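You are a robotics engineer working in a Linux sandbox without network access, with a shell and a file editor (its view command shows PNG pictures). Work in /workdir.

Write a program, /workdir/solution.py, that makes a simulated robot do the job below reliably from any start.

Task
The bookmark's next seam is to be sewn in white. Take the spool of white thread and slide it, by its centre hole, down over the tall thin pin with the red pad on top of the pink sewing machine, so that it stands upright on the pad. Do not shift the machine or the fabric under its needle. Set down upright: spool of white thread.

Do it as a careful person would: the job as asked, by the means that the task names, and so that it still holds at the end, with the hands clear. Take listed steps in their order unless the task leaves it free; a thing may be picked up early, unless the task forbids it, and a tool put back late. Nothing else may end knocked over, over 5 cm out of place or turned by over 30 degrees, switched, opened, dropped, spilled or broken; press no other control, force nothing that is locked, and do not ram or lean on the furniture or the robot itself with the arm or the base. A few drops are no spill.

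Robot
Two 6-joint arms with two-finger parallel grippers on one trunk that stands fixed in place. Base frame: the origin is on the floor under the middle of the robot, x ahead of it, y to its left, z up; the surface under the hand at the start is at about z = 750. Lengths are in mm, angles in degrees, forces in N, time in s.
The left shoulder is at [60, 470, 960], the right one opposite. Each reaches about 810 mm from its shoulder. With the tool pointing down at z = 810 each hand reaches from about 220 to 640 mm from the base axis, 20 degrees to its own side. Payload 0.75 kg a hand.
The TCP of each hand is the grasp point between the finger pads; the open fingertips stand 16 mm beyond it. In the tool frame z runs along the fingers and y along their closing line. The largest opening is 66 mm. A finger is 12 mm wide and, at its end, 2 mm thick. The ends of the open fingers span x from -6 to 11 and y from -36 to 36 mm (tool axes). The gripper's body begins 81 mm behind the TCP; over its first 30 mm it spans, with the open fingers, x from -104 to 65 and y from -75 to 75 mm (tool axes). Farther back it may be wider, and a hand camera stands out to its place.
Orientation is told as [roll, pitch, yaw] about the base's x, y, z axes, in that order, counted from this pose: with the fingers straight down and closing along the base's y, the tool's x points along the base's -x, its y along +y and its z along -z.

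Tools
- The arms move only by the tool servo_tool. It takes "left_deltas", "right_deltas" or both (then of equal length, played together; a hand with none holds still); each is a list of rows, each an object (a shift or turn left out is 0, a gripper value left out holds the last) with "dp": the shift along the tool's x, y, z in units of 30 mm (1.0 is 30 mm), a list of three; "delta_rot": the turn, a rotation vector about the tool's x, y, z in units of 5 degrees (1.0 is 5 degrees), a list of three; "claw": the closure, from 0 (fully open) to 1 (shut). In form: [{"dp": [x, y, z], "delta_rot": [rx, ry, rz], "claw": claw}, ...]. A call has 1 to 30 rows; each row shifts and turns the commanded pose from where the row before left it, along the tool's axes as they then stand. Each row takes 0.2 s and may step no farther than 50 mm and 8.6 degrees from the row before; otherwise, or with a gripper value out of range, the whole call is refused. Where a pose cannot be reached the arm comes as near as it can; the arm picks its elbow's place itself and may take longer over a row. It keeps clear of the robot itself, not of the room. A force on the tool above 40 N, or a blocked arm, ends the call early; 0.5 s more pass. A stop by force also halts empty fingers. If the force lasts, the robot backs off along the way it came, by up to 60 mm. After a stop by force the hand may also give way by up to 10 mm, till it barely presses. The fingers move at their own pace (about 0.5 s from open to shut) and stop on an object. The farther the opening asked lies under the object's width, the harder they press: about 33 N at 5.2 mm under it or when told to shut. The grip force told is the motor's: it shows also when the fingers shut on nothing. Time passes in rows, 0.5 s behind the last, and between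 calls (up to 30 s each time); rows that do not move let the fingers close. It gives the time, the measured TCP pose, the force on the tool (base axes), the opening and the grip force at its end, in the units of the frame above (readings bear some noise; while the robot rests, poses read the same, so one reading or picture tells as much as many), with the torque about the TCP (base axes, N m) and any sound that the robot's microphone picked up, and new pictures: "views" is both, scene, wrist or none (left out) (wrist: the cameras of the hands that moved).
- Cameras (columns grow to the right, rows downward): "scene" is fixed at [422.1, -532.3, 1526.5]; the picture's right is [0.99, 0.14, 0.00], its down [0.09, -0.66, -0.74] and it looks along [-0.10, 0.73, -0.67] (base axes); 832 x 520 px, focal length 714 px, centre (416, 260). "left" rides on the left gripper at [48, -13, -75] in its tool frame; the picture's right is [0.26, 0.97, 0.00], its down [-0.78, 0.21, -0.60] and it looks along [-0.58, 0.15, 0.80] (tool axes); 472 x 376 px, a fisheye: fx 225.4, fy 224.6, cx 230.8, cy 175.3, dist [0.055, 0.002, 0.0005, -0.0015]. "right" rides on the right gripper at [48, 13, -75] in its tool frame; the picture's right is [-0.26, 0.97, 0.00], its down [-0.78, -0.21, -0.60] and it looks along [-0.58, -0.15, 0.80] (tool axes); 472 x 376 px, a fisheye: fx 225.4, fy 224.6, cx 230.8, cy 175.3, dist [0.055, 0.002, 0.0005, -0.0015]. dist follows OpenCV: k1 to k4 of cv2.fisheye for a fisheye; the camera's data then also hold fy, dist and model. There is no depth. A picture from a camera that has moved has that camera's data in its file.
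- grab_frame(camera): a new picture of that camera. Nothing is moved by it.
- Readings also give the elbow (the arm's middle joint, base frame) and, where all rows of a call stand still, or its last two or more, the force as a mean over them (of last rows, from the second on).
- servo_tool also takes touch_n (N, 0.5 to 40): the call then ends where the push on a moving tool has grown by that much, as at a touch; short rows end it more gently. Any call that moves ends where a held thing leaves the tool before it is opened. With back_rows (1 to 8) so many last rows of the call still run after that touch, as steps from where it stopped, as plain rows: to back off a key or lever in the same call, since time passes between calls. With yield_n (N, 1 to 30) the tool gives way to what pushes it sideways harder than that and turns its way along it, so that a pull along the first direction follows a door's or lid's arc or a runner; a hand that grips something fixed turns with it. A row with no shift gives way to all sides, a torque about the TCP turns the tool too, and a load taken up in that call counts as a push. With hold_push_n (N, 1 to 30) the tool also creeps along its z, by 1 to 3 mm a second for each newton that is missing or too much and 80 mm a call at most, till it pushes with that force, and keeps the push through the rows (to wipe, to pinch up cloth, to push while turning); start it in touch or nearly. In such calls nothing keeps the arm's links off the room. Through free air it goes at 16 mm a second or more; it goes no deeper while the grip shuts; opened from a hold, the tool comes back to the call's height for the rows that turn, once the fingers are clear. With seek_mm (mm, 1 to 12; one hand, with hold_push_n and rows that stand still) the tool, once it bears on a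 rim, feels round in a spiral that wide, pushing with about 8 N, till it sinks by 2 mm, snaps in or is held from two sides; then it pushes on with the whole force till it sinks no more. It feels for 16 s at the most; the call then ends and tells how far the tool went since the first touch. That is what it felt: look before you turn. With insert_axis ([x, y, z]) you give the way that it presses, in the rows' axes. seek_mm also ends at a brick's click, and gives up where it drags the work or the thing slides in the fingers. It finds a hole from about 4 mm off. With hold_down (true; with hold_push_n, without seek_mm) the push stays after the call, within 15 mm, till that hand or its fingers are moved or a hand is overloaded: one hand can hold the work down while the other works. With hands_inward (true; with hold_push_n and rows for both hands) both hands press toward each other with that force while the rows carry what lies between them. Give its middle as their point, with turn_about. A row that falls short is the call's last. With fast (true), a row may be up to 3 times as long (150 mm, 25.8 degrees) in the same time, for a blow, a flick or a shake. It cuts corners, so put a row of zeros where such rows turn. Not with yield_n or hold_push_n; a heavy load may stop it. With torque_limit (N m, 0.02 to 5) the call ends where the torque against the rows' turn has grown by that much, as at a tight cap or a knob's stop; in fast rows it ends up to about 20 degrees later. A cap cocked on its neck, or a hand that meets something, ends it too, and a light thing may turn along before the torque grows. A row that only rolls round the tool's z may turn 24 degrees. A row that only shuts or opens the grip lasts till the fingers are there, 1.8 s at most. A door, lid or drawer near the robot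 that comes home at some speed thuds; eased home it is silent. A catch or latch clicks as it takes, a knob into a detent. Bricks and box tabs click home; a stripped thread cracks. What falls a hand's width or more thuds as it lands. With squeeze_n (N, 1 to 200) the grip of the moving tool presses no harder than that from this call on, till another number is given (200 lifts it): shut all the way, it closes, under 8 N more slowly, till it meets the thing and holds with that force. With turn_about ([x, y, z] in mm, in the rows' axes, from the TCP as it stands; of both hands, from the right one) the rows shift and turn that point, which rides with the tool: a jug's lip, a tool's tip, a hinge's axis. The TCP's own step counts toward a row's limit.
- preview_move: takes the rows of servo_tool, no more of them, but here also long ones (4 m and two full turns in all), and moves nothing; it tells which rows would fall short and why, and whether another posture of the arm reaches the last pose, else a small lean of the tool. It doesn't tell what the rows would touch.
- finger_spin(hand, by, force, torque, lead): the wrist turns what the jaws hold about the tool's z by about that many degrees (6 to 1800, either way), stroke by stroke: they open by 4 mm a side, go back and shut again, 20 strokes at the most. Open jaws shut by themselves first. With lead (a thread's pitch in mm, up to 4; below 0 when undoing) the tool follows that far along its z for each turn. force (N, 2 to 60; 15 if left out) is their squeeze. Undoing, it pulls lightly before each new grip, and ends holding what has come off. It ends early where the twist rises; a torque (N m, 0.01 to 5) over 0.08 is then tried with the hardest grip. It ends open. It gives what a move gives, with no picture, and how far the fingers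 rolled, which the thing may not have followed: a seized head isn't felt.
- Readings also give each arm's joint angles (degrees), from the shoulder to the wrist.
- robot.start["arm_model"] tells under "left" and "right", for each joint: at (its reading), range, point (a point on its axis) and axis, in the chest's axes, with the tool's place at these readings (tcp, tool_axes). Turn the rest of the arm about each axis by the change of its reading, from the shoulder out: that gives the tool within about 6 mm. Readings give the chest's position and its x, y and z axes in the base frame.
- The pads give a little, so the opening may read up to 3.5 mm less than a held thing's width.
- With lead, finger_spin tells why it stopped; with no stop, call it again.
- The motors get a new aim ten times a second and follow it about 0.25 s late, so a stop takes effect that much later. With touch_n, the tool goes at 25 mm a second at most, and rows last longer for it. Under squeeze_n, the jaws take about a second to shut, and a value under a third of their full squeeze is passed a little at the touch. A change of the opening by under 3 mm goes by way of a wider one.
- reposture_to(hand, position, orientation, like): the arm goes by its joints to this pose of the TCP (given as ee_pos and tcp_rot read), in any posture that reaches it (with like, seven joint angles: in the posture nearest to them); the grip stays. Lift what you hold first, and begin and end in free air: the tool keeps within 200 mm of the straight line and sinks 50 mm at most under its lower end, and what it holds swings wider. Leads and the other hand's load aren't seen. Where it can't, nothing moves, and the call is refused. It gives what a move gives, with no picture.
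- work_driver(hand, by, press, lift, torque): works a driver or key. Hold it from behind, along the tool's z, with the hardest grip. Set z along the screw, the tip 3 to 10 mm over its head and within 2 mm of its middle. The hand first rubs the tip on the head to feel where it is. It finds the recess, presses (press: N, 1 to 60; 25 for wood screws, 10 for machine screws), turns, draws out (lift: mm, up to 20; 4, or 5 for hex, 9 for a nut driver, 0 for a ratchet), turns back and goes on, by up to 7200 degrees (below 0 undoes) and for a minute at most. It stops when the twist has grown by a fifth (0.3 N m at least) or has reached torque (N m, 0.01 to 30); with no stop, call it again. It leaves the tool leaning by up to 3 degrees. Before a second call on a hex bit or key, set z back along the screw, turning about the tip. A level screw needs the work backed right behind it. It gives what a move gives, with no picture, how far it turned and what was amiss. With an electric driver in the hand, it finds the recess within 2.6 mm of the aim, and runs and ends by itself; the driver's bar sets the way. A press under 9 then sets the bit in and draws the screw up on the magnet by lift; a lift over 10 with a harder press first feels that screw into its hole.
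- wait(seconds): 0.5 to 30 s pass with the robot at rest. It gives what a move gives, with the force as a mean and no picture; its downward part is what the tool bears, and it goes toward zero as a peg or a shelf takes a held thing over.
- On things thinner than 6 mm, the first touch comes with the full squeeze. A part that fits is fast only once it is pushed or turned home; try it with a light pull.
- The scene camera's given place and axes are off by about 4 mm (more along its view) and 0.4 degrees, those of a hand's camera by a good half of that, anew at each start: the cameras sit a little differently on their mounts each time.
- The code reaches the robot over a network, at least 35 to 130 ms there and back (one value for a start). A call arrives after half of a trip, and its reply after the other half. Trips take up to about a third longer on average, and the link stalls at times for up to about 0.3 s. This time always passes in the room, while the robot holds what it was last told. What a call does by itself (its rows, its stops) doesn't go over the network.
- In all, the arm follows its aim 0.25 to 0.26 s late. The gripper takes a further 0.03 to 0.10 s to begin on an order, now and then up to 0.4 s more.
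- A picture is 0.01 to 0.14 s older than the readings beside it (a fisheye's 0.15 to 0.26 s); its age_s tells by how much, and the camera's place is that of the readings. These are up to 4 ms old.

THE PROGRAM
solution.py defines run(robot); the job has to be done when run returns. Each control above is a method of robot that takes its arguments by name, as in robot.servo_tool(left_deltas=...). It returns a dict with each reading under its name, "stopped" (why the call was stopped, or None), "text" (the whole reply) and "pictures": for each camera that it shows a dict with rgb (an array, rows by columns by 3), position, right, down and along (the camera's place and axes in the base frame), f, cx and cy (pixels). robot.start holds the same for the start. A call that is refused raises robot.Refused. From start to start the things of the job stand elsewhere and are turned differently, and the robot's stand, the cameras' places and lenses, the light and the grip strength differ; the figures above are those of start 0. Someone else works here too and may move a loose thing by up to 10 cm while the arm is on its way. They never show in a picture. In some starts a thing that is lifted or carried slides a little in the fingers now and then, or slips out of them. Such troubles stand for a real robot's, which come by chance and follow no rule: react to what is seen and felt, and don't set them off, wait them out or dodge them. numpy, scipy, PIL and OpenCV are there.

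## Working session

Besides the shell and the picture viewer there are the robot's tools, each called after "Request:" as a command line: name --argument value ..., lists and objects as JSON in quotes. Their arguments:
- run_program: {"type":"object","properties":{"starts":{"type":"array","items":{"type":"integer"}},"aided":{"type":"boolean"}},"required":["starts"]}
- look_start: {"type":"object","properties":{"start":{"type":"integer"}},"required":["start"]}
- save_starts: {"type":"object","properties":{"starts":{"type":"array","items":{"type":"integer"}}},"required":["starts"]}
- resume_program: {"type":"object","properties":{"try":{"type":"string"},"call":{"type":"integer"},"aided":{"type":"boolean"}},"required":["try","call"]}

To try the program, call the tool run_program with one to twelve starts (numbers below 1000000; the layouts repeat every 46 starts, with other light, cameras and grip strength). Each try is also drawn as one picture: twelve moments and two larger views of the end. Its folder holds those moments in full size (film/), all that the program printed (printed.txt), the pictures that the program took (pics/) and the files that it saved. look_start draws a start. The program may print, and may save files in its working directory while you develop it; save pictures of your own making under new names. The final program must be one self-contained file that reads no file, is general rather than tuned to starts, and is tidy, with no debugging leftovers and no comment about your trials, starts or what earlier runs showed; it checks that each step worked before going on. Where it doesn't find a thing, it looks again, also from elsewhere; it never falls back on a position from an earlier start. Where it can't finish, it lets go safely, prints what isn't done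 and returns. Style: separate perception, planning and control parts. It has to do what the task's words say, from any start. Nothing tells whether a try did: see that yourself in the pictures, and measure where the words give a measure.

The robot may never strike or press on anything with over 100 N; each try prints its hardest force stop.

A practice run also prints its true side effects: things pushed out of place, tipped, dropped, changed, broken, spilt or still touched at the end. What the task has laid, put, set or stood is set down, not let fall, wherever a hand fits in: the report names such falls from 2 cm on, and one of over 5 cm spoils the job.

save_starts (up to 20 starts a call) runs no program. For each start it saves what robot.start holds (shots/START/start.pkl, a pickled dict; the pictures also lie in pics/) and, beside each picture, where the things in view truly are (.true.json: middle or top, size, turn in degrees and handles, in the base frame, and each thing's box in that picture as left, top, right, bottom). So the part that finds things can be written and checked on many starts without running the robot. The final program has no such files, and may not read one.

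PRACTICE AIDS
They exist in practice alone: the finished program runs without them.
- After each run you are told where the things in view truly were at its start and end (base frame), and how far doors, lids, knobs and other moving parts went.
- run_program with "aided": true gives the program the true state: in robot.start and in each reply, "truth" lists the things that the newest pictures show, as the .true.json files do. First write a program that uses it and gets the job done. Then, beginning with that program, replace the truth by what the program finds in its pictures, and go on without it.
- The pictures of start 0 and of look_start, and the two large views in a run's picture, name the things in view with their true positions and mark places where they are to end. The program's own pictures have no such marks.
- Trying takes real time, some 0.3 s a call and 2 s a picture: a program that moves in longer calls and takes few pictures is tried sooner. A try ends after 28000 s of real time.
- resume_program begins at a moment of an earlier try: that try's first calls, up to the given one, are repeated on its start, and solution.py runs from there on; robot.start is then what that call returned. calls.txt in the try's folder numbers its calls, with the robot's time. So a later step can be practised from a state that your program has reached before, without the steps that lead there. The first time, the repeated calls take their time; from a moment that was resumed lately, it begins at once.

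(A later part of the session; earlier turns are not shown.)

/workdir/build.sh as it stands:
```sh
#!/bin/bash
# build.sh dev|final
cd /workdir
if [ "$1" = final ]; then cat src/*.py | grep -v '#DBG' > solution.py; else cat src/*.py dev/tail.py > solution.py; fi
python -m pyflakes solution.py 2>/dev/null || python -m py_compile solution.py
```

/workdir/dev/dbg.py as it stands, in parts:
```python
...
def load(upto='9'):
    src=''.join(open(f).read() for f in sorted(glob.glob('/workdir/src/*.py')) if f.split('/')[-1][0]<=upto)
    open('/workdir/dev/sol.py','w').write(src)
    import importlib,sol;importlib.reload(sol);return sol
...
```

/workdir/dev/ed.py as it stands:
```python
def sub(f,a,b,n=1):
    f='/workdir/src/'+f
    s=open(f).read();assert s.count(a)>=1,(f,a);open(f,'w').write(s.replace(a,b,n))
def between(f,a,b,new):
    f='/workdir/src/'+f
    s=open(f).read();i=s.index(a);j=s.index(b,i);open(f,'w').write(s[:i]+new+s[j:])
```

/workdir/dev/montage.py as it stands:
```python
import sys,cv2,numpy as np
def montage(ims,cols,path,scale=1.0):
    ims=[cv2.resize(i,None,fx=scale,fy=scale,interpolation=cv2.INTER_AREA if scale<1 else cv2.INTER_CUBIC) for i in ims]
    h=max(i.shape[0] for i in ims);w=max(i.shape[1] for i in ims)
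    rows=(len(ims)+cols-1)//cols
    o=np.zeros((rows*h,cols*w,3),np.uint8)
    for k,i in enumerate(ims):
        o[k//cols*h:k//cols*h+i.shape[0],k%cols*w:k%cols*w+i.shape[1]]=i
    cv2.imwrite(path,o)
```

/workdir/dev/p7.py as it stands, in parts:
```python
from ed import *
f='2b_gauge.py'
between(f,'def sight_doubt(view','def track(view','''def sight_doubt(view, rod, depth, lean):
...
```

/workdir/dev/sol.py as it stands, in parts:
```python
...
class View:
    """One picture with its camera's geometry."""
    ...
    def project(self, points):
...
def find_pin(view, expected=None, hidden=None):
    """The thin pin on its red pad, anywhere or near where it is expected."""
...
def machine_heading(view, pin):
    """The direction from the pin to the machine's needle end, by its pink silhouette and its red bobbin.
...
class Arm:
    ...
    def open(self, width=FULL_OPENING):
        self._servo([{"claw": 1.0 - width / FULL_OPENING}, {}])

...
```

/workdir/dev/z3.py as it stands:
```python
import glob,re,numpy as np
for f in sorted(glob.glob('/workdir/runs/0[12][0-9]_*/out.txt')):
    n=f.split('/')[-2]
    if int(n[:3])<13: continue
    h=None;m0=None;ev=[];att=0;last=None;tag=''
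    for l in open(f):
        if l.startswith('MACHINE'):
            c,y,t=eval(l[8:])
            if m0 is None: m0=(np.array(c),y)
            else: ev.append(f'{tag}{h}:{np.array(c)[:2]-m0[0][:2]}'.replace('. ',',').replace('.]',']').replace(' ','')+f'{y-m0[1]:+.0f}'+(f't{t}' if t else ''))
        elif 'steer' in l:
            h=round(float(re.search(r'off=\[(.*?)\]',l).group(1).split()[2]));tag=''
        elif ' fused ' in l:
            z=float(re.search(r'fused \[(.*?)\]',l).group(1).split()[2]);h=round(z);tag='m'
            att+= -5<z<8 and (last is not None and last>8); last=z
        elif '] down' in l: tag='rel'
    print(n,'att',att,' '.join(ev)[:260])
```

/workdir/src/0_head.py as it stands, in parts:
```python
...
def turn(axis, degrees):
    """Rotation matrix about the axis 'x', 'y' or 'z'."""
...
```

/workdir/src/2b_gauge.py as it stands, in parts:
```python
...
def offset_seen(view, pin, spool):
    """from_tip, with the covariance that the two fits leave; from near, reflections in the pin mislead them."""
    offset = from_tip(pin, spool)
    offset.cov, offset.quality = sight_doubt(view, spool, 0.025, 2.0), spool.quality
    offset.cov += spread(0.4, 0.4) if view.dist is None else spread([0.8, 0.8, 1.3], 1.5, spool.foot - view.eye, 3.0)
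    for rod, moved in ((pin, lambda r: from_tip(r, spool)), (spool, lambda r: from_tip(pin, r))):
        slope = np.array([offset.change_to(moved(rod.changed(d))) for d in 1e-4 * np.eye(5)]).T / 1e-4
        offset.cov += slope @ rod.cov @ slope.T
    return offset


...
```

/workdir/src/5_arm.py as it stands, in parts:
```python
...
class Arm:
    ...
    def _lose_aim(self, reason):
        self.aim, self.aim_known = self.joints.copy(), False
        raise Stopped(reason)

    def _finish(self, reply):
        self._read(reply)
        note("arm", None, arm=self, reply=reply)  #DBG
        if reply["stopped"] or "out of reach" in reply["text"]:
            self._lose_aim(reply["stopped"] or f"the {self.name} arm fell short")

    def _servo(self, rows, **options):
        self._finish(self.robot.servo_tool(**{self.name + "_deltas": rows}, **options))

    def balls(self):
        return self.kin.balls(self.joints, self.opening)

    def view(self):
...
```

Request:
run_program --starts '[1035,1026,1025,1027]' --aided true

```text
start 1035: the program ran to its end; ended at 136 s after 163 calls; force stops 0; side effects: none; picture: runs/027_start1035/film.png
truly, at the start (base frame, mm): spool of white thread middle [301.0, 21.0, 771.0], turned 12.0 degrees; spool pin top [472.0, 60.0, 969.0], turned -90.0 degrees; sewing light button middle [435.0, 8.0, 930.0], slid to -0.0 (shut 0.0, open 2.0); bobbin winder spindle middle [472.0, 18.0, 974.0], turned to -0.0 degrees (shut 0.0, open 360.0); spindle cap middle [417.0, 51.0, 925.0], turned -90.0 degrees; top thread bobbin middle [425.0, 51.0, 924.0], turned -90.0 degrees; thread tension knob middle [416.0, 100.0, 924.0], turned to 135.0 degrees (shut 0.0, open 270.0); handwheel middle [466.0, -43.0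, 908.0], turned to -0.0 degrees (shut 0.0, open 360.0); start and stop button middle [421.0, 0.0, 854.0], slid to -0.0 (shut 0.0, open 2.0); sewing machine middle [464.0, 79.0, 879.0], turned -90.0 degrees; bobbin cover middle [434.0, 130.0, 802.0], slid to 0.0 (shut 0.0, open 34.0); lint brush middle [391.0, -116.0, 754.0], turned -82.0 degrees; presser foot middle [475.0, 129.0, 820.0], slid to 0.5 (shut 0.0, open 7.0); dotted fabric piece middle [461.0, 164.0, 802.0], its own corners [[417.0, 205.0, 795.0], [417.0, 123.0, 804.0], [505.0, 123.0, 804.0], [504.0, 204.0, 790.0]], 96% lying open
truly, at the end (base frame, mm): spool of white thread middle [471.0, 60.0, 990.0], turned -49.0 degrees; spool pin top [472.0, 60.0, 969.0], turned -90.0 degrees; thread take-up lever middle [439.0, 117.0, 941.0], turned to 0.4 degrees (shut 0.0, open 60.0); thread tension knob middle [417.0, 100.0, 924.0], turned to 135.0 degrees (shut 0.0, open 270.0); spindle cap middle [417.0, 51.0, 925.0], turned -90.0 degrees; needle bar middle [470.0, 129.0, 854.0], slid to 0.3 (shut 0.0, open 15.0); top thread bobbin middle [425.0, 51.0, 924.0], turned -90.0 degrees; yellow-headed pin middle [458.0, 169.0, 805.0], turned -89.0 degrees; checked cotton middle [495.0, -425.0, 764.0], its own corners [[412.0, -322.0, 768.0], [409.0, -516.0, 763.0], [566.0, -523.0, 763.0], [569.0, -329.0, 764.0]], 100% lying open; dotted fabric piece middle [461.0, 164.0, 802.0], its own corners [[418.0, 205.0, 794.0], [417.0, 123.0, 804.0], [505.0, 123.0, 804.0], [505.0, 203.0, 790.0]], 98% lying open; floral fabric piece middle [463.0, 165.0, 800.0], its own corners [[419.0, 204.0, 788.0], [419.0, 124.0, 803.0], [506.0, 124.0, 803.0], [506.0, 204.0, 789.0]], 98% lying open; wool pressing mat middle [490.0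, -420.0, 756.0], turned -90.0 degrees; bobbin winder spindle middle [472.0, 18.0, 974.0], turned to 0.0 degrees (shut 0.0, open 360.0); presser foot middle [476.0, 129.0, 820.0], slid to 0.5 (shut 0.0, open 7.0); bobbin cover middle [435.0, 130.0, 802.0], slid to 0.0 (shut 0.0, open 34.0); handwheel middle [466.0, -43.0, 908.0], turned to 0.0 degrees (shut 0.0, open 360.0)
truly, parts that move: sewing light button slides from 0 (shut) to 2 (open) mm: -0 at the start, -0 to -0 on the way, -0 at the end; bobbin winder spindle turns from 0 (shut) to 360 (open) degrees: -0 at the start, -0 to -0 on the way, 0 at the end; thread tension knob turns from 0 (shut) to 270 (open) degrees: 135 at the start, 135 to 135 on the way, 135 at the end; handwheel turns from 0 (shut) to 360 (open) degrees: -0 at the start, -0 to -0 on the way, 0 at the end; start and stop button slides from 0 (shut) to 2 (open) mm: -0 at the start, -0 to -0 on the way, -0 at the end; bobbin cover slides from 0 (shut) to 34 (open) mm: 0 at the start, 0 to 0 on the way, 0 at the end; presser foot slides from 0 (shut) to 7 (open) mm: 0.5 at the start, 0.5 to 0.7 on the way, 0.5 at the end; needle bar slides from 0 (shut) to 15 (open) mm: 0.1 at the start, -0.1 to 0.6 on the way, 0.3 at the end
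Trying again: the spool is no longer where it was
Done: the spool of white thread stands on the pad, over the pin.

start 1026: the program ran to its end; ended at 123 s after 144 calls; force stops 0; side effects: none; picture: runs/027_start1026/film.png
truly, at the start (base frame, mm): spool of white thread middle [399.0, -30.0, 771.0], turned 175.0 degrees; spool pin top [572.0, 10.0, 969.0], turned -90.0 degrees; thread tension knob middle [516.0, 50.0, 924.0], turned to 135.0 degrees (shut 0.0, open 270.0); spindle cap middle [517.0, 1.0, 925.0], turned -90.0 degrees; sewing light button middle [535.0, -42.0, 930.0], slid to -0.0 (shut 0.0, open 2.0); top thread bobbin middle [525.0, 1.0, 924.0], turned -90.0 degrees; bobbin winder spindle middle [572.0, -32.0, 974.0], turned to -0.0 degrees (shut 0.0, open 360.0); handwheel middle [566.0, -93.0, 908.0], turned to -0.0 degrees (shut 0.0, open 360.0); start and stop button middle [521.0, -50.0, 854.0], slid to -0.0 (shut 0.0, open 2.0); bobbin cover middle [535.0, 80.0, 802.0], slid to 0.0 (shut 0.0, open 34.0); sewing machine middle [564.0, 29.0, 879.0], turned -90.0 degrees; lint brush middle [491.0, -166.0, 754.0], turned -82.0 degrees; presser foot middle [575.0, 79.0, 820.0], slid to 0.5 (shut 0.0, open 7.0); dotted fabric piece middle [561.0, 114.0, 802.0], its own corners [[517.0, 155.0, 795.0], [517.0, 73.0, 804.0], [605.0, 73.0, 804.0], [605.0, 154.0, 790.0]], 96% lying open
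truly, at the end (base frame, mm): spool of white thread middle [572.0, 11.0, 990.0], turned -169.0 degrees; spool pin top [572.0, 10.0, 969.0], turned -90.0 degrees; thread take-up lever middle [538.0, 67.0, 941.0], turned to 0.3 degrees (shut 0.0, open 60.0); thread tension knob middle [516.0, 50.0, 924.0], turned to 135.0 degrees (shut 0.0, open 270.0); handwheel middle [566.0, -93.0, 908.0], turned to 0.0 degrees (shut 0.0, open 360.0); sewing light button middle [535.0, -42.0, 930.0], slid to -0.0 (shut 0.0, open 2.0); speed switch middle [528.0, -51.0, 905.0], slid to 0.0 (shut 0.0, open 10.0); bobbin winder spindle middle [572.0, -32.0, 974.0], turned to 0.0 degrees (shut 0.0, open 360.0)
truly, parts that move: thread tension knob turns from 0 (shut) to 270 (open) degrees: 135 at the start, 135 to 135 on the way, 135 at the end; sewing light button slides from 0 (shut) to 2 (open) mm: -0 at the start, -0 to -0 on the way, -0 at the end; bobbin winder spindle turns from 0 (shut) to 360 (open) degrees: -0 at the start, -0 to -0 on the way, 0 at the end; handwheel turns from 0 (shut) to 360 (open) degrees: -0 at the start, -0 to -0 on the way, 0 at the end; start and stop button slides from 0 (shut) to 2 (open) mm: -0 at the start, -0 to -0 on the way, -0 at the end; bobbin cover slides from 0 (shut) to 34 (open) mm: 0 at the start, 0 to 0 on the way, 0 at the end; presser foot slides from 0 (shut) to 7 (open) mm: 0.5 at the start, 0.5 to 0.6 on the way, 0.6 at the end; needle bar slides from 0 (shut) to 15 (open) mm: 0.1 at the start, -0.1 to 0.6 on the way, 0.2 at the end
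Trying again: the spool is no longer where it was
Done: the spool of white thread stands on the pad, over the pin.

start 1025: the program ran to its end; ended at 105 s after 125 calls; force stops 0; side effects: none; picture: runs/027_start1025/film.png
truly, at the start (base frame, mm): spool of white thread middle [383.0, -39.0, 771.0], turned 172.0 degrees; spool pin top [522.0, 110.0, 969.0], turned -90.0 degrees; thread tension knob middle [466.0, 150.0, 924.0], turned to 135.0 degrees (shut 0.0, open 270.0); spindle cap middle [467.0, 101.0, 925.0], turned -90.0 degrees; top thread bobbin middle [475.0, 101.0, 924.0], turned -90.0 degrees; bobbin winder spindle middle [522.0, 68.0, 974.0], turned to -0.0 degrees (shut 0.0, open 360.0); handwheel middle [516.0, 7.0, 908.0], turned to -0.0 degrees (shut 0.0, open 360.0); needle bar middle [520.0, 179.0, 854.0], slid to 0.1 (shut 0.0, open 15.0); sewing machine middle [514.0, 129.0, 879.0], turned -90.0 degrees; presser foot lever middle [558.0, 177.0, 859.0], turned to -0.0 degrees (shut 0.0, open 75.0); bobbin cover middle [485.0, 180.0, 802.0], slid to 0.0 (shut 0.0, open 34.0); lint brush middle [441.0, -66.0, 754.0], turned -82.0 degrees; presser foot middle [525.0, 179.0, 820.0], slid to 0.5 (shut 0.0, open 7.0); lower bobbin middle [498.0, 184.0, 794.0], turned -90.0 degrees; dotted fabric piece middle [511.0, 214.0, 802.0], its own corners [[467.0, 255.0, 795.0], [467.0, 173.0, 804.0], [555.0, 173.0, 804.0], [555.0, 254.0, 790.0]], 96% lying open; floral fabric piece middle [512.0, 215.0, 800.0], its own corners [[468.0, 254.0, 788.0], [468.0, 174.0, 803.0], [556.0, 174.0, 803.0], [556.0, 254.0, 789.0]], 98% lying open
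truly, at the end (base frame, mm): spool of white thread middle [523.0, 110.0, 990.0], turned -171.0 degrees; spool pin top [522.0, 110.0, 969.0], turned -90.0 degrees; thread take-up lever middle [488.0, 167.0, 942.0], turned to 0.2 degrees (shut 0.0, open 60.0); thread tension knob middle [466.0, 150.0, 924.0], turned to 135.0 degrees (shut 0.0, open 270.0); spindle cap middle [467.0, 101.0, 925.0], turned -90.0 degrees; top thread bobbin middle [475.0, 101.0, 924.0], turned -90.0 degrees; needle bar middle [520.0, 179.0, 854.0], slid to 0.1 (shut 0.0, open 15.0); bobbin winder spindle middle [522.0, 68.0, 974.0], turned to -0.0 degrees (shut 0.0, open 360.0); sewing light button middle [485.0, 58.0, 930.0], slid to -0.0 (shut 0.0, open 2.0); presser foot lever middle [558.0, 177.0, 859.0], turned to -0.0 degrees (shut 0.0, open 75.0); dotted fabric piece middle [511.0, 214.0, 802.0], its own corners [[467.0, 255.0, 795.0], [467.0, 173.0, 804.0], [555.0, 173.0, 804.0], [554.0, 254.0, 789.0]], 97% lying open; floral fabric piece middle [512.0, 215.0, 800.0], its own corners [[468.0, 254.0, 788.0], [468.0, 174.0, 803.0], [556.0, 174.0, 803.0], [556.0, 254.0, 788.0]], 98% lying open; bobbin cover middle [485.0, 179.0, 802.0], slid to 0.0 (shut 0.0, open 34.0); presser foot middle [525.0, 179.0, 820.0], slid to 0.5 (shut 0.0, open 7.0); lower bobbin middle [498.0, 184.0, 794.0], turned -90.0 degrees; checked cotton middle [545.0, -375.0, 764.0], its own corners [[462.0, -272.0, 768.0], [459.0, -466.0, 763.0], [616.0, -473.0, 763.0], [619.0, -279.0, 764.0]], 100% lying open
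truly, parts that move: thread tension knob turns from 0 (shut) to 270 (open) degrees: 135 at the start, 135 to 135 on the way, 135 at the end; bobbin winder spindle turns from 0 (shut) to 360 (open) degrees: -0 at the start, -0 to -0 on the way, -0 at the end; handwheel turns from 0 (shut) to 360 (open) degrees: -0 at the start, -0 to -0 on the way, -0 at the end; needle bar slides from 0 (shut) to 15 (open) mm: 0.1 at the start, -0.1 to 0.6 on the way, 0.1 at the end; presser foot lever turns from 0 (shut) to 75 (open) degrees: -0 at the start, -0 to -0 on the way, -0 at the end; bobbin cover slides from 0 (shut) to 34 (open) mm: 0 at the start, 0 to 0 on the way, 0 at the end; presser foot slides from 0 (shut) to 7 (open) mm: 0.5 at the start, 0.5 to 0.6 on the way, 0.5 at the end; start and stop button slides from 0 (shut) to 2 (open) mm: -0 at the start, -0 to -0 on the way, -0 at the end
Done: the spool of white thread stands on the pad, over the pin.

start 1027: the program ran to its end; ended at 122 s after 129 calls; force stops 0; side effects: none; picture: runs/027_start1027/film.png
truly, at the start (base frame, mm): spool of white thread middle [323.0, -141.0, 771.0], turned 163.0 degrees; spool pin top [522.0, 10.0, 969.0], turned -90.0 degrees; thread tension knob middle [466.0, 50.0, 924.0], turned to 135.0 degrees (shut 0.0, open 270.0); spindle cap middle [467.0, 1.0, 925.0], turned -90.0 degrees; top thread bobbin middle [475.0, 1.0, 924.0], turned -90.0 degrees; sewing light button middle [485.0, -42.0, 930.0], slid to -0.0 (shut 0.0, open 2.0); bobbin winder spindle middle [522.0, -32.0, 974.0], turned to -0.0 degrees (shut 0.0, open 360.0); speed switch middle [478.0, -51.0, 905.0], slid to 0.0 (shut 0.0, open 10.0); handwheel middle [516.0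, -93.0, 908.0], turned to -0.0 degrees (shut 0.0, open 360.0); needle bar middle [520.0, 79.0, 854.0], slid to 0.1 (shut 0.0, open 15.0); sewing machine middle [514.0, 29.0, 879.0], turned -90.0 degrees; bobbin cover middle [485.0, 80.0, 802.0], slid to 0.0 (shut 0.0, open 34.0); presser foot middle [525.0, 79.0, 820.0], slid to 0.5 (shut 0.0, open 7.0); dotted fabric piece middle [511.0, 114.0, 802.0], its own corners [[467.0, 155.0, 795.0], [467.0, 73.0, 804.0], [555.0, 73.0, 804.0], [555.0, 154.0, 790.0]], 96% lying open; floral fabric piece middle [512.0, 115.0, 800.0], its own corners [[468.0, 154.0, 788.0], [468.0, 74.0, 803.0], [556.0, 74.0, 803.0], [556.0, 154.0, 789.0]], 98% lying open; lint brush middle [441.0, -166.0, 754.0], turned -82.0 degrees
truly, at the end (base frame, mm): spool of white thread middle [522.0, 11.0, 990.0], turned -177.0 degrees; spool pin top [522.0, 10.0, 969.0], turned -90.0 degrees; thread take-up lever middle [488.0, 67.0, 941.0], turned to 0.4 degrees (shut 0.0, open 60.0); handwheel middle [516.0, -93.0, 908.0], turned to -0.0 degrees (shut 0.0, open 360.0); thread tension knob middle [466.0, 50.0, 924.0], turned to 135.0 degrees (shut 0.0, open 270.0); sewing light button middle [485.0, -42.0, 930.0], slid to -0.0 (shut 0.0, open 2.0); speed switch middle [478.0, -51.0, 905.0], slid to 0.0 (shut 0.0, open 10.0); bobbin winder spindle middle [522.0, -32.0, 974.0], turned to -0.0 degrees (shut 0.0, open 360.0); checked cotton middle [545.0, -475.0, 764.0], its own corners [[462.0, -372.0, 768.0], [459.0, -566.0, 763.0], [616.0, -573.0, 763.0], [619.0, -379.0, 764.0]], 100% lying open; wool pressing mat middle [540.0, -470.0, 756.0], turned -90.0 degrees; lint brush middle [441.0, -166.0, 754.0], turned -82.0 degrees; needle bar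 middle [520.0, 79.0, 854.0], slid to 0.3 (shut 0.0, open 15.0); spindle cap middle [467.0, 1.0, 925.0], turned -90.0 degrees; start and stop button middle [471.0, -50.0, 854.0], slid to -0.0 (shut 0.0, open 2.0); pin dish middle [580.0, 380.0, 756.0], turned -90.0 degrees; top thread bobbin middle [475.0, 1.0, 924.0], turned -90.0 degrees
truly, parts that move: thread tension knob turns from 0 (shut) to 270 (open) degrees: 135 at the start, 135 to 135 on the way, 135 at the end; sewing light button slides from 0 (shut) to 2 (open) mm: -0 at the start, -0 to -0 on the way, -0 at the end; bobbin winder spindle turns from 0 (shut) to 360 (open) degrees: -0 at the start, -0 to -0 on the way, -0 at the end; speed switch slides from 0 (shut) to 10 (open) mm: 0 at the start, 0 to 0 on the way, 0 at the end; handwheel turns from 0 (shut) to 360 (open) degrees: -0 at the start, -0 to -0 on the way, -0 at the end; needle bar slides from 0 (shut) to 15 (open) mm: 0.1 at the start, 0.1 to 0.3 on the way, 0.3 at the end; bobbin cover slides from 0 (shut) to 34 (open) mm: 0 at the start, 0 to 0 on the way, 0 at the end; presser foot slides from 0 (shut) to 7 (open) mm: 0.5 at the start, 0.5 to 0.6 on the way, 0.6 at the end
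Done: the spool of white thread stands on the pad, over the pin.
```

```bash
cd /workdir && cp old/final_b.py solution.py && cd dev && timeout 100 python z3.py | tail -4
```

```text
027_start1025 att 1 
027_start1026 att 1 
027_start1027 att 1 -8:[1,0]+0 -8:[0,0]+0 m-20:[1,0]+0 -20:[0,0]+0
027_start1035 att 1 -2:[0,-1]+0 -5:[0,0]+0 -6:[1,0]+0 -9:[0,0]+0 -15:[1,0]+0 -16:[0,0]+0
```

```bash
cd /workdir/dev && cat > h4.py <<'E'
from dbg import *
import os
S=load();S.note=lambda *a,**k:None
def view(f):
    j=json.load(open(f[:-4]+'.json'));j['rgb']=cv2.imread(f)[:,:,::-1];return S.View(j)
for run in sys.argv[1:]:
    fs=sorted(glob.glob(f'/workdir/runs/{run}/pics/*_scene.png'))
    v0=view(fs[1]);pin=S.find_pin(v0);hd=S.machine_heading(v0,pin);Rz=S.turn('z',hd)
    hp=lambda v:(lambda g:cv2.GaussianBlur(g,(0,0),0.8)-cv2.GaussianBlur(g,(0,0),3))(np.log(v.planes[...,0]+20))
    h0=hp(v0);out=[]
    # patches: low on the machine's front, and its top
    P={'low':np.array([(a,52.,z) for a in np.arange(-80,120,1.5) for z in np.arange(-215,-160,1.5)]),'top':np.array([(a,b,-8.) for a in np.arange(-70,90,1.5) for b in np.arange(-15,50,1.5)])}
    sh=np.array([(x,y,0) for x in np.arange(-4,4.1,.25) for y in np.arange(-4,4.1,.25)])
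    for f in fs[2:]:
        v=view(f);h=hp(v);s=os.path.basename(f)[:3]
        for k,p in P.items():
            w=pin.foot+p@Rz.T;px=v.project(w).astype(np.float32)
            g=lambda im,q:cv2.remap(im,q.reshape(1,-1,2),None,cv2.INTER_LINEAR)[0]
            ok=(g(cv2.erode(v.planes[...,0],np.ones((15,15))),px)>75)&(g(cv2.erode(v0.planes[...,0],np.ones((15,15))),px)>75)
            if ok.sum()<200: s+=f' {k} -';continue
            a=g(h0,px[ok]);c=[np.abs(g(h,v.project(w[ok]+d).astype(np.float32))-a).mean() for d in sh]
            s+=f' {k}{sh[np.argmin(c)][:2]}'.replace('  ',' ')
        out.append(s)
    print(run,' | '.join(out))
E
timeout 500 python h4.py 026_start1035 026_start1026 026_start1025 026_start1027
```

```text
026_start1035 004 low[0. 0.] top[0. 0.] | 005 low[0. 0.] top[0. 0.] | 028 low[ 2. -4.] top[0. 0.] | 037 low[0. 0.] top[ 0. -1.] | 042 low[0. 0.] top[ 0.5 -0.25] | 047 low[0. 0.] top[ 0.25 -0.25] | 058 low[0. 0.] top[ 1. -0.5] | 070 low[0. 0.] top[ 0.5 -0.25] | 073 low[0. 0.] top[ 0.75 -0.25] | 076 low[0. 0.] top[ 1. -0.5] | 079 low[0. 0.] top[1. 0.] | 082 low[0. 0.] top[ 1. -0.5] | 086 low[0. 0.] top[0.5 0. ] | 089 low[0. 0.] top[ 1. -0.5] | 092 low[0.5 0. ] top[ 1.5 -1. ] | 095 low[ 0.75 -0.25] top[ 2. -0.5] | 098 low[ 0.25 -0.25] top[ 1.25 -0.25] | 101 low[0. 0.] top[ 0.25 -0.25] | 104 low[0. 0.] top[0.5 0.25] | 107 low[ 0.25 -0.25] top[ 0.75 -0.75] | 110 low[0.25 0. ] top[ 0.75 -0.25] | 113 low[0. 0.] top[ 0.75 -0.75] | 116 low[0.25 0. ] top[0.5 0. ] | 119 low[0.25 0. ] top[0.75 0.25] | 122 low[ 0.5 -0.25] top[ 0.5 -0.25] | 125 low[ 0.5 -0.25] top[ 0.75 -0.75] | 128 low[ 0.75 -0.5 ] top[ 1. -1.] | 131 low[ 1.25 -0.25] top[ 2. -0.5] | 134 low[ 1. -0.5] top[ 2.  -0.75] | 137 low[ 1.25 -0.5 ] top[ 1.25 -0.25]
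026_start1026 004 low[0. 0.] top[0. 0.] | 005 low[0. 0.] top[0. 0.] | 025 low[0. 0.] top[0. 0.] | 026 low[0. 0.] top[0. 0.] | 053 low[0. 0.] top[0. 0.] | 061 low[0. 0.] top[0. 0.] | 066 low[0. 0.] top[0. 0.] | 071 low[0. 0.] top[0. 0.] | 081 low[0. 0.] top[0. 0.] | 090 low[0. 0.] top[0. 0.] | 093 low[0. 0.] top[0. 0.] | 096 low[0. 0.] top[0. 0.] | 100 low[0. 0.] top[0. 0.] | 103 low[0. 0.] top[0. 0.] | 106 low[0. 0.] top[0. 0.] | 109 low[0.25 0. ] top[0. 0.] | 112 low[0. 0.] top[-0.25 -0.25] | 115 low[0. 0.] top[-0.25 -0.25] | 118 low[0. 0.] top[ 0.  -0.25] | 121 low[0.25 0. ] top[0.25 0. ] | 124 low[0.25 0. ] top[ 0.  -0.25] | 127 low[0.25 0. ] top[ 0.  -0.25] | 130 low[0. 0.] top[-0.25 -0.25] | 133 low[0. 0.] top[ 0.  -0.25] | 136 low[0.25 0. ] top[ 0.  -0.25] | 139 low[0.25 0. ] top[0. 0.]
026_start1025 004 low[0. 0.] top[0. 0.] | 005 low[0. 0.] top[0. 0.] | 031 low[0. 0.] top[0. 0.] | 040 low[0. 0.] top[0. 0.] | 045 low[0. 0.] top[0. 0.] | 050 low[0. 0.] top[0. 0.] | 060 low[0. 0.] top[0. 0.] | 070 low[0. 0.] top[0. 0.] | 073 low[0. 0.] top[0. 0.] | 076 low[0. 0.] top[0. 0.] | 079 low[0. 0.] top[0. 0.] | 083 low[0. 0.] top[0. 0.] | 086 low[0. 0.] top[0. 0.] | 089 low[0. 0.] top[0. 0.] | 092 low[0. 0.] top[0. 0.] | 095 low[0. 0.] top[0. 0.] | 098 low[-0.75 0.25] top[-0.5 0.5] | 101 low[0. 0.] top[0.  0.25] | 104 low[0. 0.] top[0. 0.] | 107 low[ 0.  -0.25] top[0.  0.25] | 110 low[ 0. -0.5] top[0.  0.25] | 113 low[0. 0.] top[0.25 0.25] | 116 low[ 0.  -0.25] top[0.25 0.25] | 119 low[ 0. -0.5] top[0. 0.5] | 122 low[ 0. -0.5] top[0. 0.5] | 125 low[ 0.  -0.25] top[0. 0.5]
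026_start1027 004 low[0. 0.] top[0. 0.] | 005 low[0. 0.] top[0. 0.] | 028 low[0. 0.] top[0. 0.] | 037 low[0. 0.] top[ 0.5 -0.25] | 042 low[ 0.  -0.25] top[ 1.  -0.75] | 051 low[ 0.25 -1. ] top[ 0.75 -0.75] | 060 low[ 0.25 -0.5 ] top[ 0.75 -0.75] | 063 low[ 0.25 -1. ] top[ 1. -0.5] | 066 low[ 0.  -0.25] top[ 0.75 -0.75] | 069 low[ 0.25 -0.75] top[ 1. -1.] | 072 low[ 0. -0.5] top[ 1.  -0.75] | 076 low[ 0.25 -1.5 ] top[ 1.  -0.75] | 079 low[ 0.25 -1. ] top[ 0.75 -0.75] | 082 low[ 0.25 -1.25] top[ 1.  -0.75] | 085 low[ 0.25 -1.25] top[ 1.  -0.75] | 088 low[ 0.25 -0.75] top[ 1.  -0.75] | 091 low[ 0.25 -1. ] top[ 1.25 -0.5 ] | 094 low[ 0.25 -1. ] top[ 1.25 -0.5 ] | 097 low[ 0.25 -0.75] top[ 1.25 -0.25] | 100 low[ 0.25 -0.5 ] top[ 1.  -0.25] | 103 low[ 0.25 -0.5 ] top[ 1.25 -0.5 ] | 106 low[ 0.25 -0.75] top[1.25 0. ] | 109 low[ 0.5 -1. ] top[ 1.25 -0.25] | 112 low[ 0.25 -0.5 ] top[1. 0.] | 115 low[ 0.25 -0.5 ] top[ 1.  -0.25] | 118 low[ 0.25 -0.75] top[ 1.  -0.25] | 121 low[ 0.5 -1. ] top[0.75 0. ] | 124 low[ 0.75 -0.75] top[0.5 0.25] | 127 low[ 1.  -0.75] top[ 1.5 -0.75]
```

```bash
cd /workdir/dev && python - <<'E'
from ed import *
sub('5_arm.py','''        self._finish(self.robot.servo_tool(**{self.name + "_deltas": rows}, **options))
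''','''        try:
            self._finish(self.robot.servo_tool(**{self.name + "_deltas": rows}, **options))
        except self.robot.Refused as refusal:
            self._lose_aim(f"a move was refused: {refusal}")
''')
sub('2b_gauge.py','"""from_tip, with the covariance that the two fits leave; from near, reflections in the pin mislead them."""','"""from_tip, with the covariance that the two fits leave and an allowance for reflections in the pin."""')
E
cd .. && ./build.sh final && awk 'length>120' solution.py; grep -n '#' solution.py | grep -v -e '# ---' | cut -c1-170; cp solution.py old/final_c.py; cp -r src old/src_028; md5sum solution.py
```

```text
17:# Sizes of the things.
61:# Perception: cameras, and the fit of a round thing's outline to a picture
76:        self.planes = self.rgb @ mix.T          # brightness, red-green, blue-yellow
295:EDGE_NOISE = 0.4        # pixels, of one piece of contour
348:# Perception: finding the pin, the machine and the spool
353:# The machine's bed, pillar and arm, from the pad: levels of (height, lengthwise span, span back to front).
429:    telling = (planes[..., 0] > 70) & (planes[..., 0] < 248)        # neither dark nor washed out
609:# Perception: where the held spool is from the pin's tip, from several cameras
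716:        self.at_rest = {}       # (picture, pin) of the cameras that stand still, from before the pin was touched
764:# Planning: kinematics and clearances
881:            hand.append((8, 0, 7, 22))      # the spool
890:# Planning: grasps, the watching hand's place and routes
893:GRIP_HEIGHT = 26.0          # of the TCP above a standing spool's foot
895:LOOK_BACK = 115.0           # from where the hand first looks at the spool, along the fingers
896:BLIND_GAP = 45.0            # the clearance wanted where the hand moves by its readings alone
1047:    roll: float = 0.0       # about a lying spool's axis
1220:# Control: one arm
1237:        # A joint's reading less its aim, after it has turned forward (row 0) and back (row 1).
1240:        self.aim = self.joints.copy()       # the joints of the commanded pose
1321:                aims.append(before - lag + 0.15 * (lag - old))      # takes up the slack first
1362:# Control: the spool in the hand, and threading it onto the pin
1365:FIRM_GRIP, LIGHT_GRIP = 30.0, 5.0       # N
1399:        self.seen = True        # whether the last look showed it clearly
1401:        self.friction = 0.0     # the most that the arm has pushed while creeping down through free air
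1458:    HOVER = 20.0        # over the pin's tip, where the spool's lean is set
1465:        self.tip = None             # where the arm's readings have the pin's tip
1466:        self.levelling = None       # the turn from the spool's read axis to its seen one
1467:        self.aside = np.zeros(3)    # how far beside the seen tip the hole is being tried
1579:# Control: the job
1596:        self.scene_pin = None       # the pin as the fixed camera has it
1597:        self.first_scene = None     # that camera's picture with both arms parked
1599:        self.failures = []          # (grasp, place of the spool) of the picks that did not work
b7ca4d3f2e9675ab169e4d3ba203df58  solution.py
```

Request:
run_program --starts '[1036,1037,1038,1039,1040,1041,1042,1043,1044,1045,1046]'

```text
start 1036: the program ran to its end; ended at 111 s after 123 calls; force stops 0; side effects: none; picture: runs/028_start1036/film.png
truly, at the start (base frame, mm): spool of white thread middle [315.0, -10.0, 771.0], turned -64.0 degrees; spool pin top [522.0, 60.0, 969.0], turned -90.0 degrees; thread tension knob middle [466.0, 100.0, 924.0], turned to 135.0 degrees (shut 0.0, open 270.0); spindle cap middle [467.0, 51.0, 925.0], turned -90.0 degrees; top thread bobbin middle [475.0, 51.0, 924.0], turned -90.0 degrees; sewing light button middle [485.0, 8.0, 930.0], slid to -0.0 (shut 0.0, open 2.0); bobbin winder spindle middle [522.0, 18.0, 974.0], turned to -0.0 degrees (shut 0.0, open 360.0); handwheel middle [516.0, -43.0, 908.0], turned to -0.0 degrees (shut 0.0, open 360.0); start and stop button middle [471.0, 0.0, 854.0], slid to -0.0 (shut 0.0, open 2.0); sewing machine middle [514.0, 79.0, 879.0], turned -90.0 degrees; lint brush middle [441.0, -116.0, 754.0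], turned -82.0 degrees; bobbin cover middle [484.0, 130.0, 802.0], slid to 0.0 (shut 0.0, open 34.0); presser foot middle [525.0, 129.0, 820.0], slid to 0.5 (shut 0.0, open 7.0); dotted fabric piece middle [511.0, 164.0, 802.0], its own corners [[467.0, 205.0, 795.0], [467.0, 123.0, 804.0], [555.0, 123.0, 804.0], [554.0, 204.0, 790.0]], 96% lying open
truly, at the end (base frame, mm): spool of white thread middle [522.0, 59.0, 990.0], turned -48.0 degrees; spool pin top [522.0, 60.0, 969.0], turned -90.0 degrees; thread take-up lever middle [488.0, 117.0, 942.0], turned to 0.1 degrees (shut 0.0, open 60.0); thread tension knob middle [466.0, 100.0, 924.0], turned to 135.0 degrees (shut 0.0, open 270.0); spindle cap middle [467.0, 51.0, 925.0], turned -90.0 degrees; top thread bobbin middle [475.0, 51.0, 924.0], turned -90.0 degrees; checked cotton middle [545.0, -425.0, 764.0], its own corners [[462.0, -322.0, 768.0], [459.0, -516.0, 763.0], [616.0, -523.0, 763.0], [619.0, -329.0, 764.0]], 100% lying open; wool pressing mat middle [540.0, -420.0, 756.0], turned -90.0 degrees; dotted fabric piece middle [511.0, 164.0, 802.0], its own corners [[467.0, 205.0, 795.0], [467.0, 123.0, 804.0], [555.0, 123.0, 804.0], [554.0, 204.0, 790.0]], 96% lying open; floral fabric piece middle [512.0, 165.0, 800.0], its own corners [[468.0, 204.0, 788.0], [468.0, 124.0, 803.0], [556.0, 124.0, 803.0], [556.0, 205.0, 789.0]], 98% lying open; bobbin winder spindle middle [522.0, 18.0, 974.0], turned to -0.0 degrees (shut 0.0, open 360.0); bobbin cover middle [484.0, 130.0, 802.0], slid to 0.0 (shut 0.0, open 34.0); handwheel middle [516.0, -43.0, 908.0], turned to -0.0 degrees (shut 0.0, open 360.0); presser foot middle [525.0, 129.0, 820.0], slid to 0.5 (shut 0.0, open 7.0); sewing light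 button middle [485.0, 8.0, 930.0], slid to -0.0 (shut 0.0, open 2.0)
truly, parts that move: thread tension knob turns from 0 (shut) to 270 (open) degrees: 135 at the start, 135 to 135 on the way, 135 at the end; sewing light button slides from 0 (shut) to 2 (open) mm: -0 at the start, -0 to -0 on the way, -0 at the end; bobbin winder spindle turns from 0 (shut) to 360 (open) degrees: -0 at the start, -0 to -0 on the way, -0 at the end; handwheel turns from 0 (shut) to 360 (open) degrees: -0 at the start, -0 to -0 on the way, -0 at the end; start and stop button slides from 0 (shut) to 2 (open) mm: -0 at the start, -0 to -0 on the way, -0 at the end; bobbin cover slides from 0 (shut) to 34 (open) mm: 0 at the start, 0 to 0 on the way, 0 at the end; presser foot slides from 0 (shut) to 7 (open) mm: 0.5 at the start, 0.5 to 0.5 on the way, 0.5 at the end; needle bar slides from 0 (shut) to 15 (open) mm: 0.1 at the start, 0.1 to 0.1 on the way, 0.1 at the end
Done: the spool of white thread stands on the pad, over the pin.

start 1037: the program ran to its end; ended at 107 s after 137 calls; force stops 0; side effects: none; picture: runs/028_start1037/film.png
truly, at the start (base frame, mm): spool of white thread middle [386.0, -15.0, 771.0], turned 178.0 degrees; spool pin top [522.0, 60.0, 969.0], turned -90.0 degrees; thread tension knob middle [466.0, 100.0, 924.0], turned to 135.0 degrees (shut 0.0, open 270.0); spindle cap middle [467.0, 51.0, 925.0], turned -90.0 degrees; top thread bobbin middle [475.0, 51.0, 924.0], turned -90.0 degrees; bobbin winder spindle middle [522.0, 18.0, 974.0], turned to -0.0 degrees (shut 0.0, open 360.0); handwheel middle [516.0, -43.0, 908.0], turned to -0.0 degrees (shut 0.0, open 360.0); sewing machine middle [514.0, 79.0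, 879.0], turned -90.0 degrees; bobbin cover middle [485.0, 130.0, 802.0], slid to 0.0 (shut 0.0, open 34.0); presser foot middle [525.0, 129.0, 820.0], slid to 0.5 (shut 0.0, open 7.0); dotted fabric piece middle [511.0, 164.0, 802.0], its own corners [[467.0, 205.0, 795.0], [467.0, 123.0, 804.0], [555.0, 123.0, 804.0], [555.0, 204.0, 790.0]], 96% lying open; lint brush middle [441.0, -116.0, 754.0], turned -82.0 degrees
truly, at the end (base frame, mm): spool of white thread middle [523.0, 59.0, 990.0], turned 178.0 degrees; spool pin top [523.0, 60.0, 969.0], turned -89.0 degrees; thread take-up lever middle [489.0, 117.0, 942.0], turned to 0.1 degrees (shut 0.0, open 60.0); thread tension knob middle [467.0, 99.0, 924.0], turned to 135.0 degrees (shut 0.0, open 270.0); spindle cap middle [468.0, 50.0, 925.0], turned -89.0 degrees; top thread bobbin middle [476.0, 50.0, 924.0], turned -91.0 degrees; needle bar middle [520.0, 129.0, 854.0], slid to 0.0 (shut 0.0, open 15.0); checked cotton middle [545.0, -425.0, 764.0], its own corners [[462.0, -322.0, 768.0], [459.0, -516.0, 763.0], [616.0, -523.0, 763.0], [619.0, -329.0, 764.0]], 100% lying open; dotted fabric piece middle [511.0, 164.0, 802.0], its own corners [[467.0, 205.0, 794.0], [467.0, 123.0, 804.0], [555.0, 123.0, 804.0], [554.0, 204.0, 790.0]], 97% lying open; floral fabric piece middle [512.0, 165.0, 800.0], its own corners [[468.0, 204.0, 788.0], [468.0, 124.0, 803.0], [556.0, 124.0, 803.0], [556.0, 205.0, 789.0]], 98% lying open; wool pressing mat middle [540.0, -420.0, 756.0], turned -90.0 degrees; bobbin winder spindle middle [523.0, 18.0, 974.0], turned to -0.0 degrees (shut 0.0, open 360.0); bobbin cover middle [485.0, 129.0, 802.0], slid to 0.0 (shut 0.0, open 34.0); presser foot middle [526.0, 129.0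, 820.0], slid to 0.5 (shut 0.0, open 7.0); handwheel middle [518.0, -43.0, 908.0], turned to -0.0 degrees (shut 0.0, open 360.0); sewing light button middle [486.0, 8.0, 930.0], slid to -0.0 (shut 0.0, open 2.0)
truly, parts that move: thread tension knob turns from 0 (shut) to 270 (open) degrees: 135 at the start, 135 to 135 on the way, 135 at the end; bobbin winder spindle turns from 0 (shut) to 360 (open) degrees: -0 at the start, -0 to -0 on the way, -0 at the end; handwheel turns from 0 (shut) to 360 (open) degrees: -0 at the start, -0 to -0 on the way, -0 at the end; bobbin cover slides from 0 (shut) to 34 (open) mm: 0 at the start, 0 to 0 on the way, 0 at the end; presser foot slides from 0 (shut) to 7 (open) mm: 0.5 at the start, 0.5 to 0.5 on the way, 0.5 at the end; start and stop button slides from 0 (shut) to 2 (open) mm: -0 at the start, -0 to -0 on the way, -0 at the end; speed switch slides from 0 (shut) to 10 (open) mm: 0 at the start, 0 to 0 on the way, 0 at the end; sewing light button slides from 0 (shut) to 2 (open) mm: -0 at the start, -0 to -0 on the way, -0 at the end
Done: the spool of white thread stands on the pad, over the pin.

start 1038: the program ran to its end; ended at 103 s after 119 calls; force stops 0; side effects: none; picture: runs/028_start1038/film.png
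truly, at the start (base frame, mm): spool of white thread middle [311.0, 36.0, 771.0], turned 111.0 degrees; spool pin top [522.0, 60.0, 969.0], turned -90.0 degrees; thread tension knob middle [466.0, 100.0, 924.0], turned to 135.0 degrees (shut 0.0, open 270.0); spindle cap middle [467.0, 51.0, 925.0], turned -90.0 degrees; top thread bobbin middle [475.0, 51.0, 924.0], turned -90.0 degrees; sewing light button middle [485.0, 8.0, 930.0], slid to -0.0 (shut 0.0, open 2.0); bobbin winder spindle middle [522.0, 18.0, 974.0], turned to -0.0 degrees (shut 0.0, open 360.0); handwheel middle [516.0, -43.0, 908.0], turned to -0.0 degrees (shut 0.0, open 360.0); start and stop button middle [471.0, 0.0, 854.0], slid to -0.0 (shut 0.0, open 2.0); sewing machine middle [514.0, 79.0, 879.0], turned -90.0 degrees; bobbin cover middle [485.0, 130.0, 802.0], slid to 0.0 (shut 0.0, open 34.0); presser foot middle [525.0, 129.0, 820.0], slid to 0.5 (shut 0.0, open 7.0); dotted fabric piece middle [511.0, 164.0, 802.0], its own corners [[467.0, 205.0, 795.0], [467.0, 123.0, 804.0], [555.0, 123.0, 804.0], [555.0, 204.0, 790.0]], 96% lying open; floral fabric piece middle [512.0, 165.0, 800.0], its own corners [[468.0, 204.0, 788.0], [468.0, 124.0, 803.0], [556.0, 124.0, 803.0], [556.0, 204.0, 789.0]], 98% lying open; lint brush middle [441.0, -116.0, 754.0], turned -82.0 degrees
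truly, at the end (base frame, mm): spool of white thread middle [522.0, 61.0, 990.0], turned 131.0 degrees; spool pin top [522.0, 60.0, 969.0], turned -90.0 degrees; thread take-up lever middle [488.0, 117.0, 942.0], turned to 0.1 degrees (shut 0.0, open 60.0); thread tension knob middle [466.0, 100.0, 924.0], turned to 135.0 degrees (shut 0.0, open 270.0); spindle cap middle [467.0, 51.0, 925.0], turned -90.0 degrees; top thread bobbin middle [475.0, 51.0, 924.0], turned -90.0 degrees; dotted fabric piece middle [511.0, 164.0, 802.0], its own corners [[467.0, 205.0, 795.0], [467.0, 123.0, 804.0], [555.0, 123.0, 804.0], [555.0, 204.0, 790.0]], 96% lying open; checked cotton middle [545.0, -425.0, 764.0], its own corners [[462.0, -322.0, 768.0], [459.0, -516.0, 763.0], [616.0, -523.0, 763.0], [619.0, -329.0, 764.0]], 100% lying open; floral fabric piece middle [512.0, 165.0, 800.0], its own corners [[468.0, 204.0, 788.0], [468.0, 124.0, 803.0], [556.0, 124.0, 803.0], [556.0, 204.0, 789.0]], 98% lying open; wool pressing mat middle [540.0, -420.0, 756.0], turned -90.0 degrees; bobbin winder spindle middle [522.0, 18.0, 974.0], turned to -0.0 degrees (shut 0.0, open 360.0); bobbin cover middle [485.0, 130.0, 802.0], slid to 0.0 (shut 0.0, open 34.0); handwheel middle [516.0, -43.0, 908.0], turned to -0.0 degrees (shut 0.0, open 360.0); presser foot middle [525.0, 129.0, 820.0], slid to 0.5 (shut 0.0, open 7.0); sewing light button middle [485.0, 8.0, 930.0], slid to -0.0 (shut 0.0, open 2.0)
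truly, parts that move: thread tension knob turns from 0 (shut) to 270 (open) degrees: 135 at the start, 135 to 135 on the way, 135 at the end; sewing light button slides from 0 (shut) to 2 (open) mm: -0 at the start, -0 to -0 on the way, -0 at the end; bobbin winder spindle turns from 0 (shut) to 360 (open) degrees: -0 at the start, -0 to -0 on the way, -0 at the end; handwheel turns from 0 (shut) to 360 (open) degrees: -0 at the start, -0 to -0 on the way, -0 at the end; start and stop button slides from 0 (shut) to 2 (open) mm: -0 at the start, -0 to -0 on the way, -0 at the end; bobbin cover slides from 0 (shut) to 34 (open) mm: 0 at the start, 0 to 0 on the way, 0 at the end; presser foot slides from 0 (shut) to 7 (open) mm: 0.5 at the start, 0.5 to 0.5 on the way, 0.5 at the end; speed switch slides from 0 (shut) to 10 (open) mm: 0 at the start, 0 to 0 on the way, 0 at the end
Done: the spool of white thread stands on the pad, over the pin.

start 1039: the program ran to its end; ended at 220 s after 234 calls; force stops 0; side effects: none; picture: runs/028_start1039/film.png
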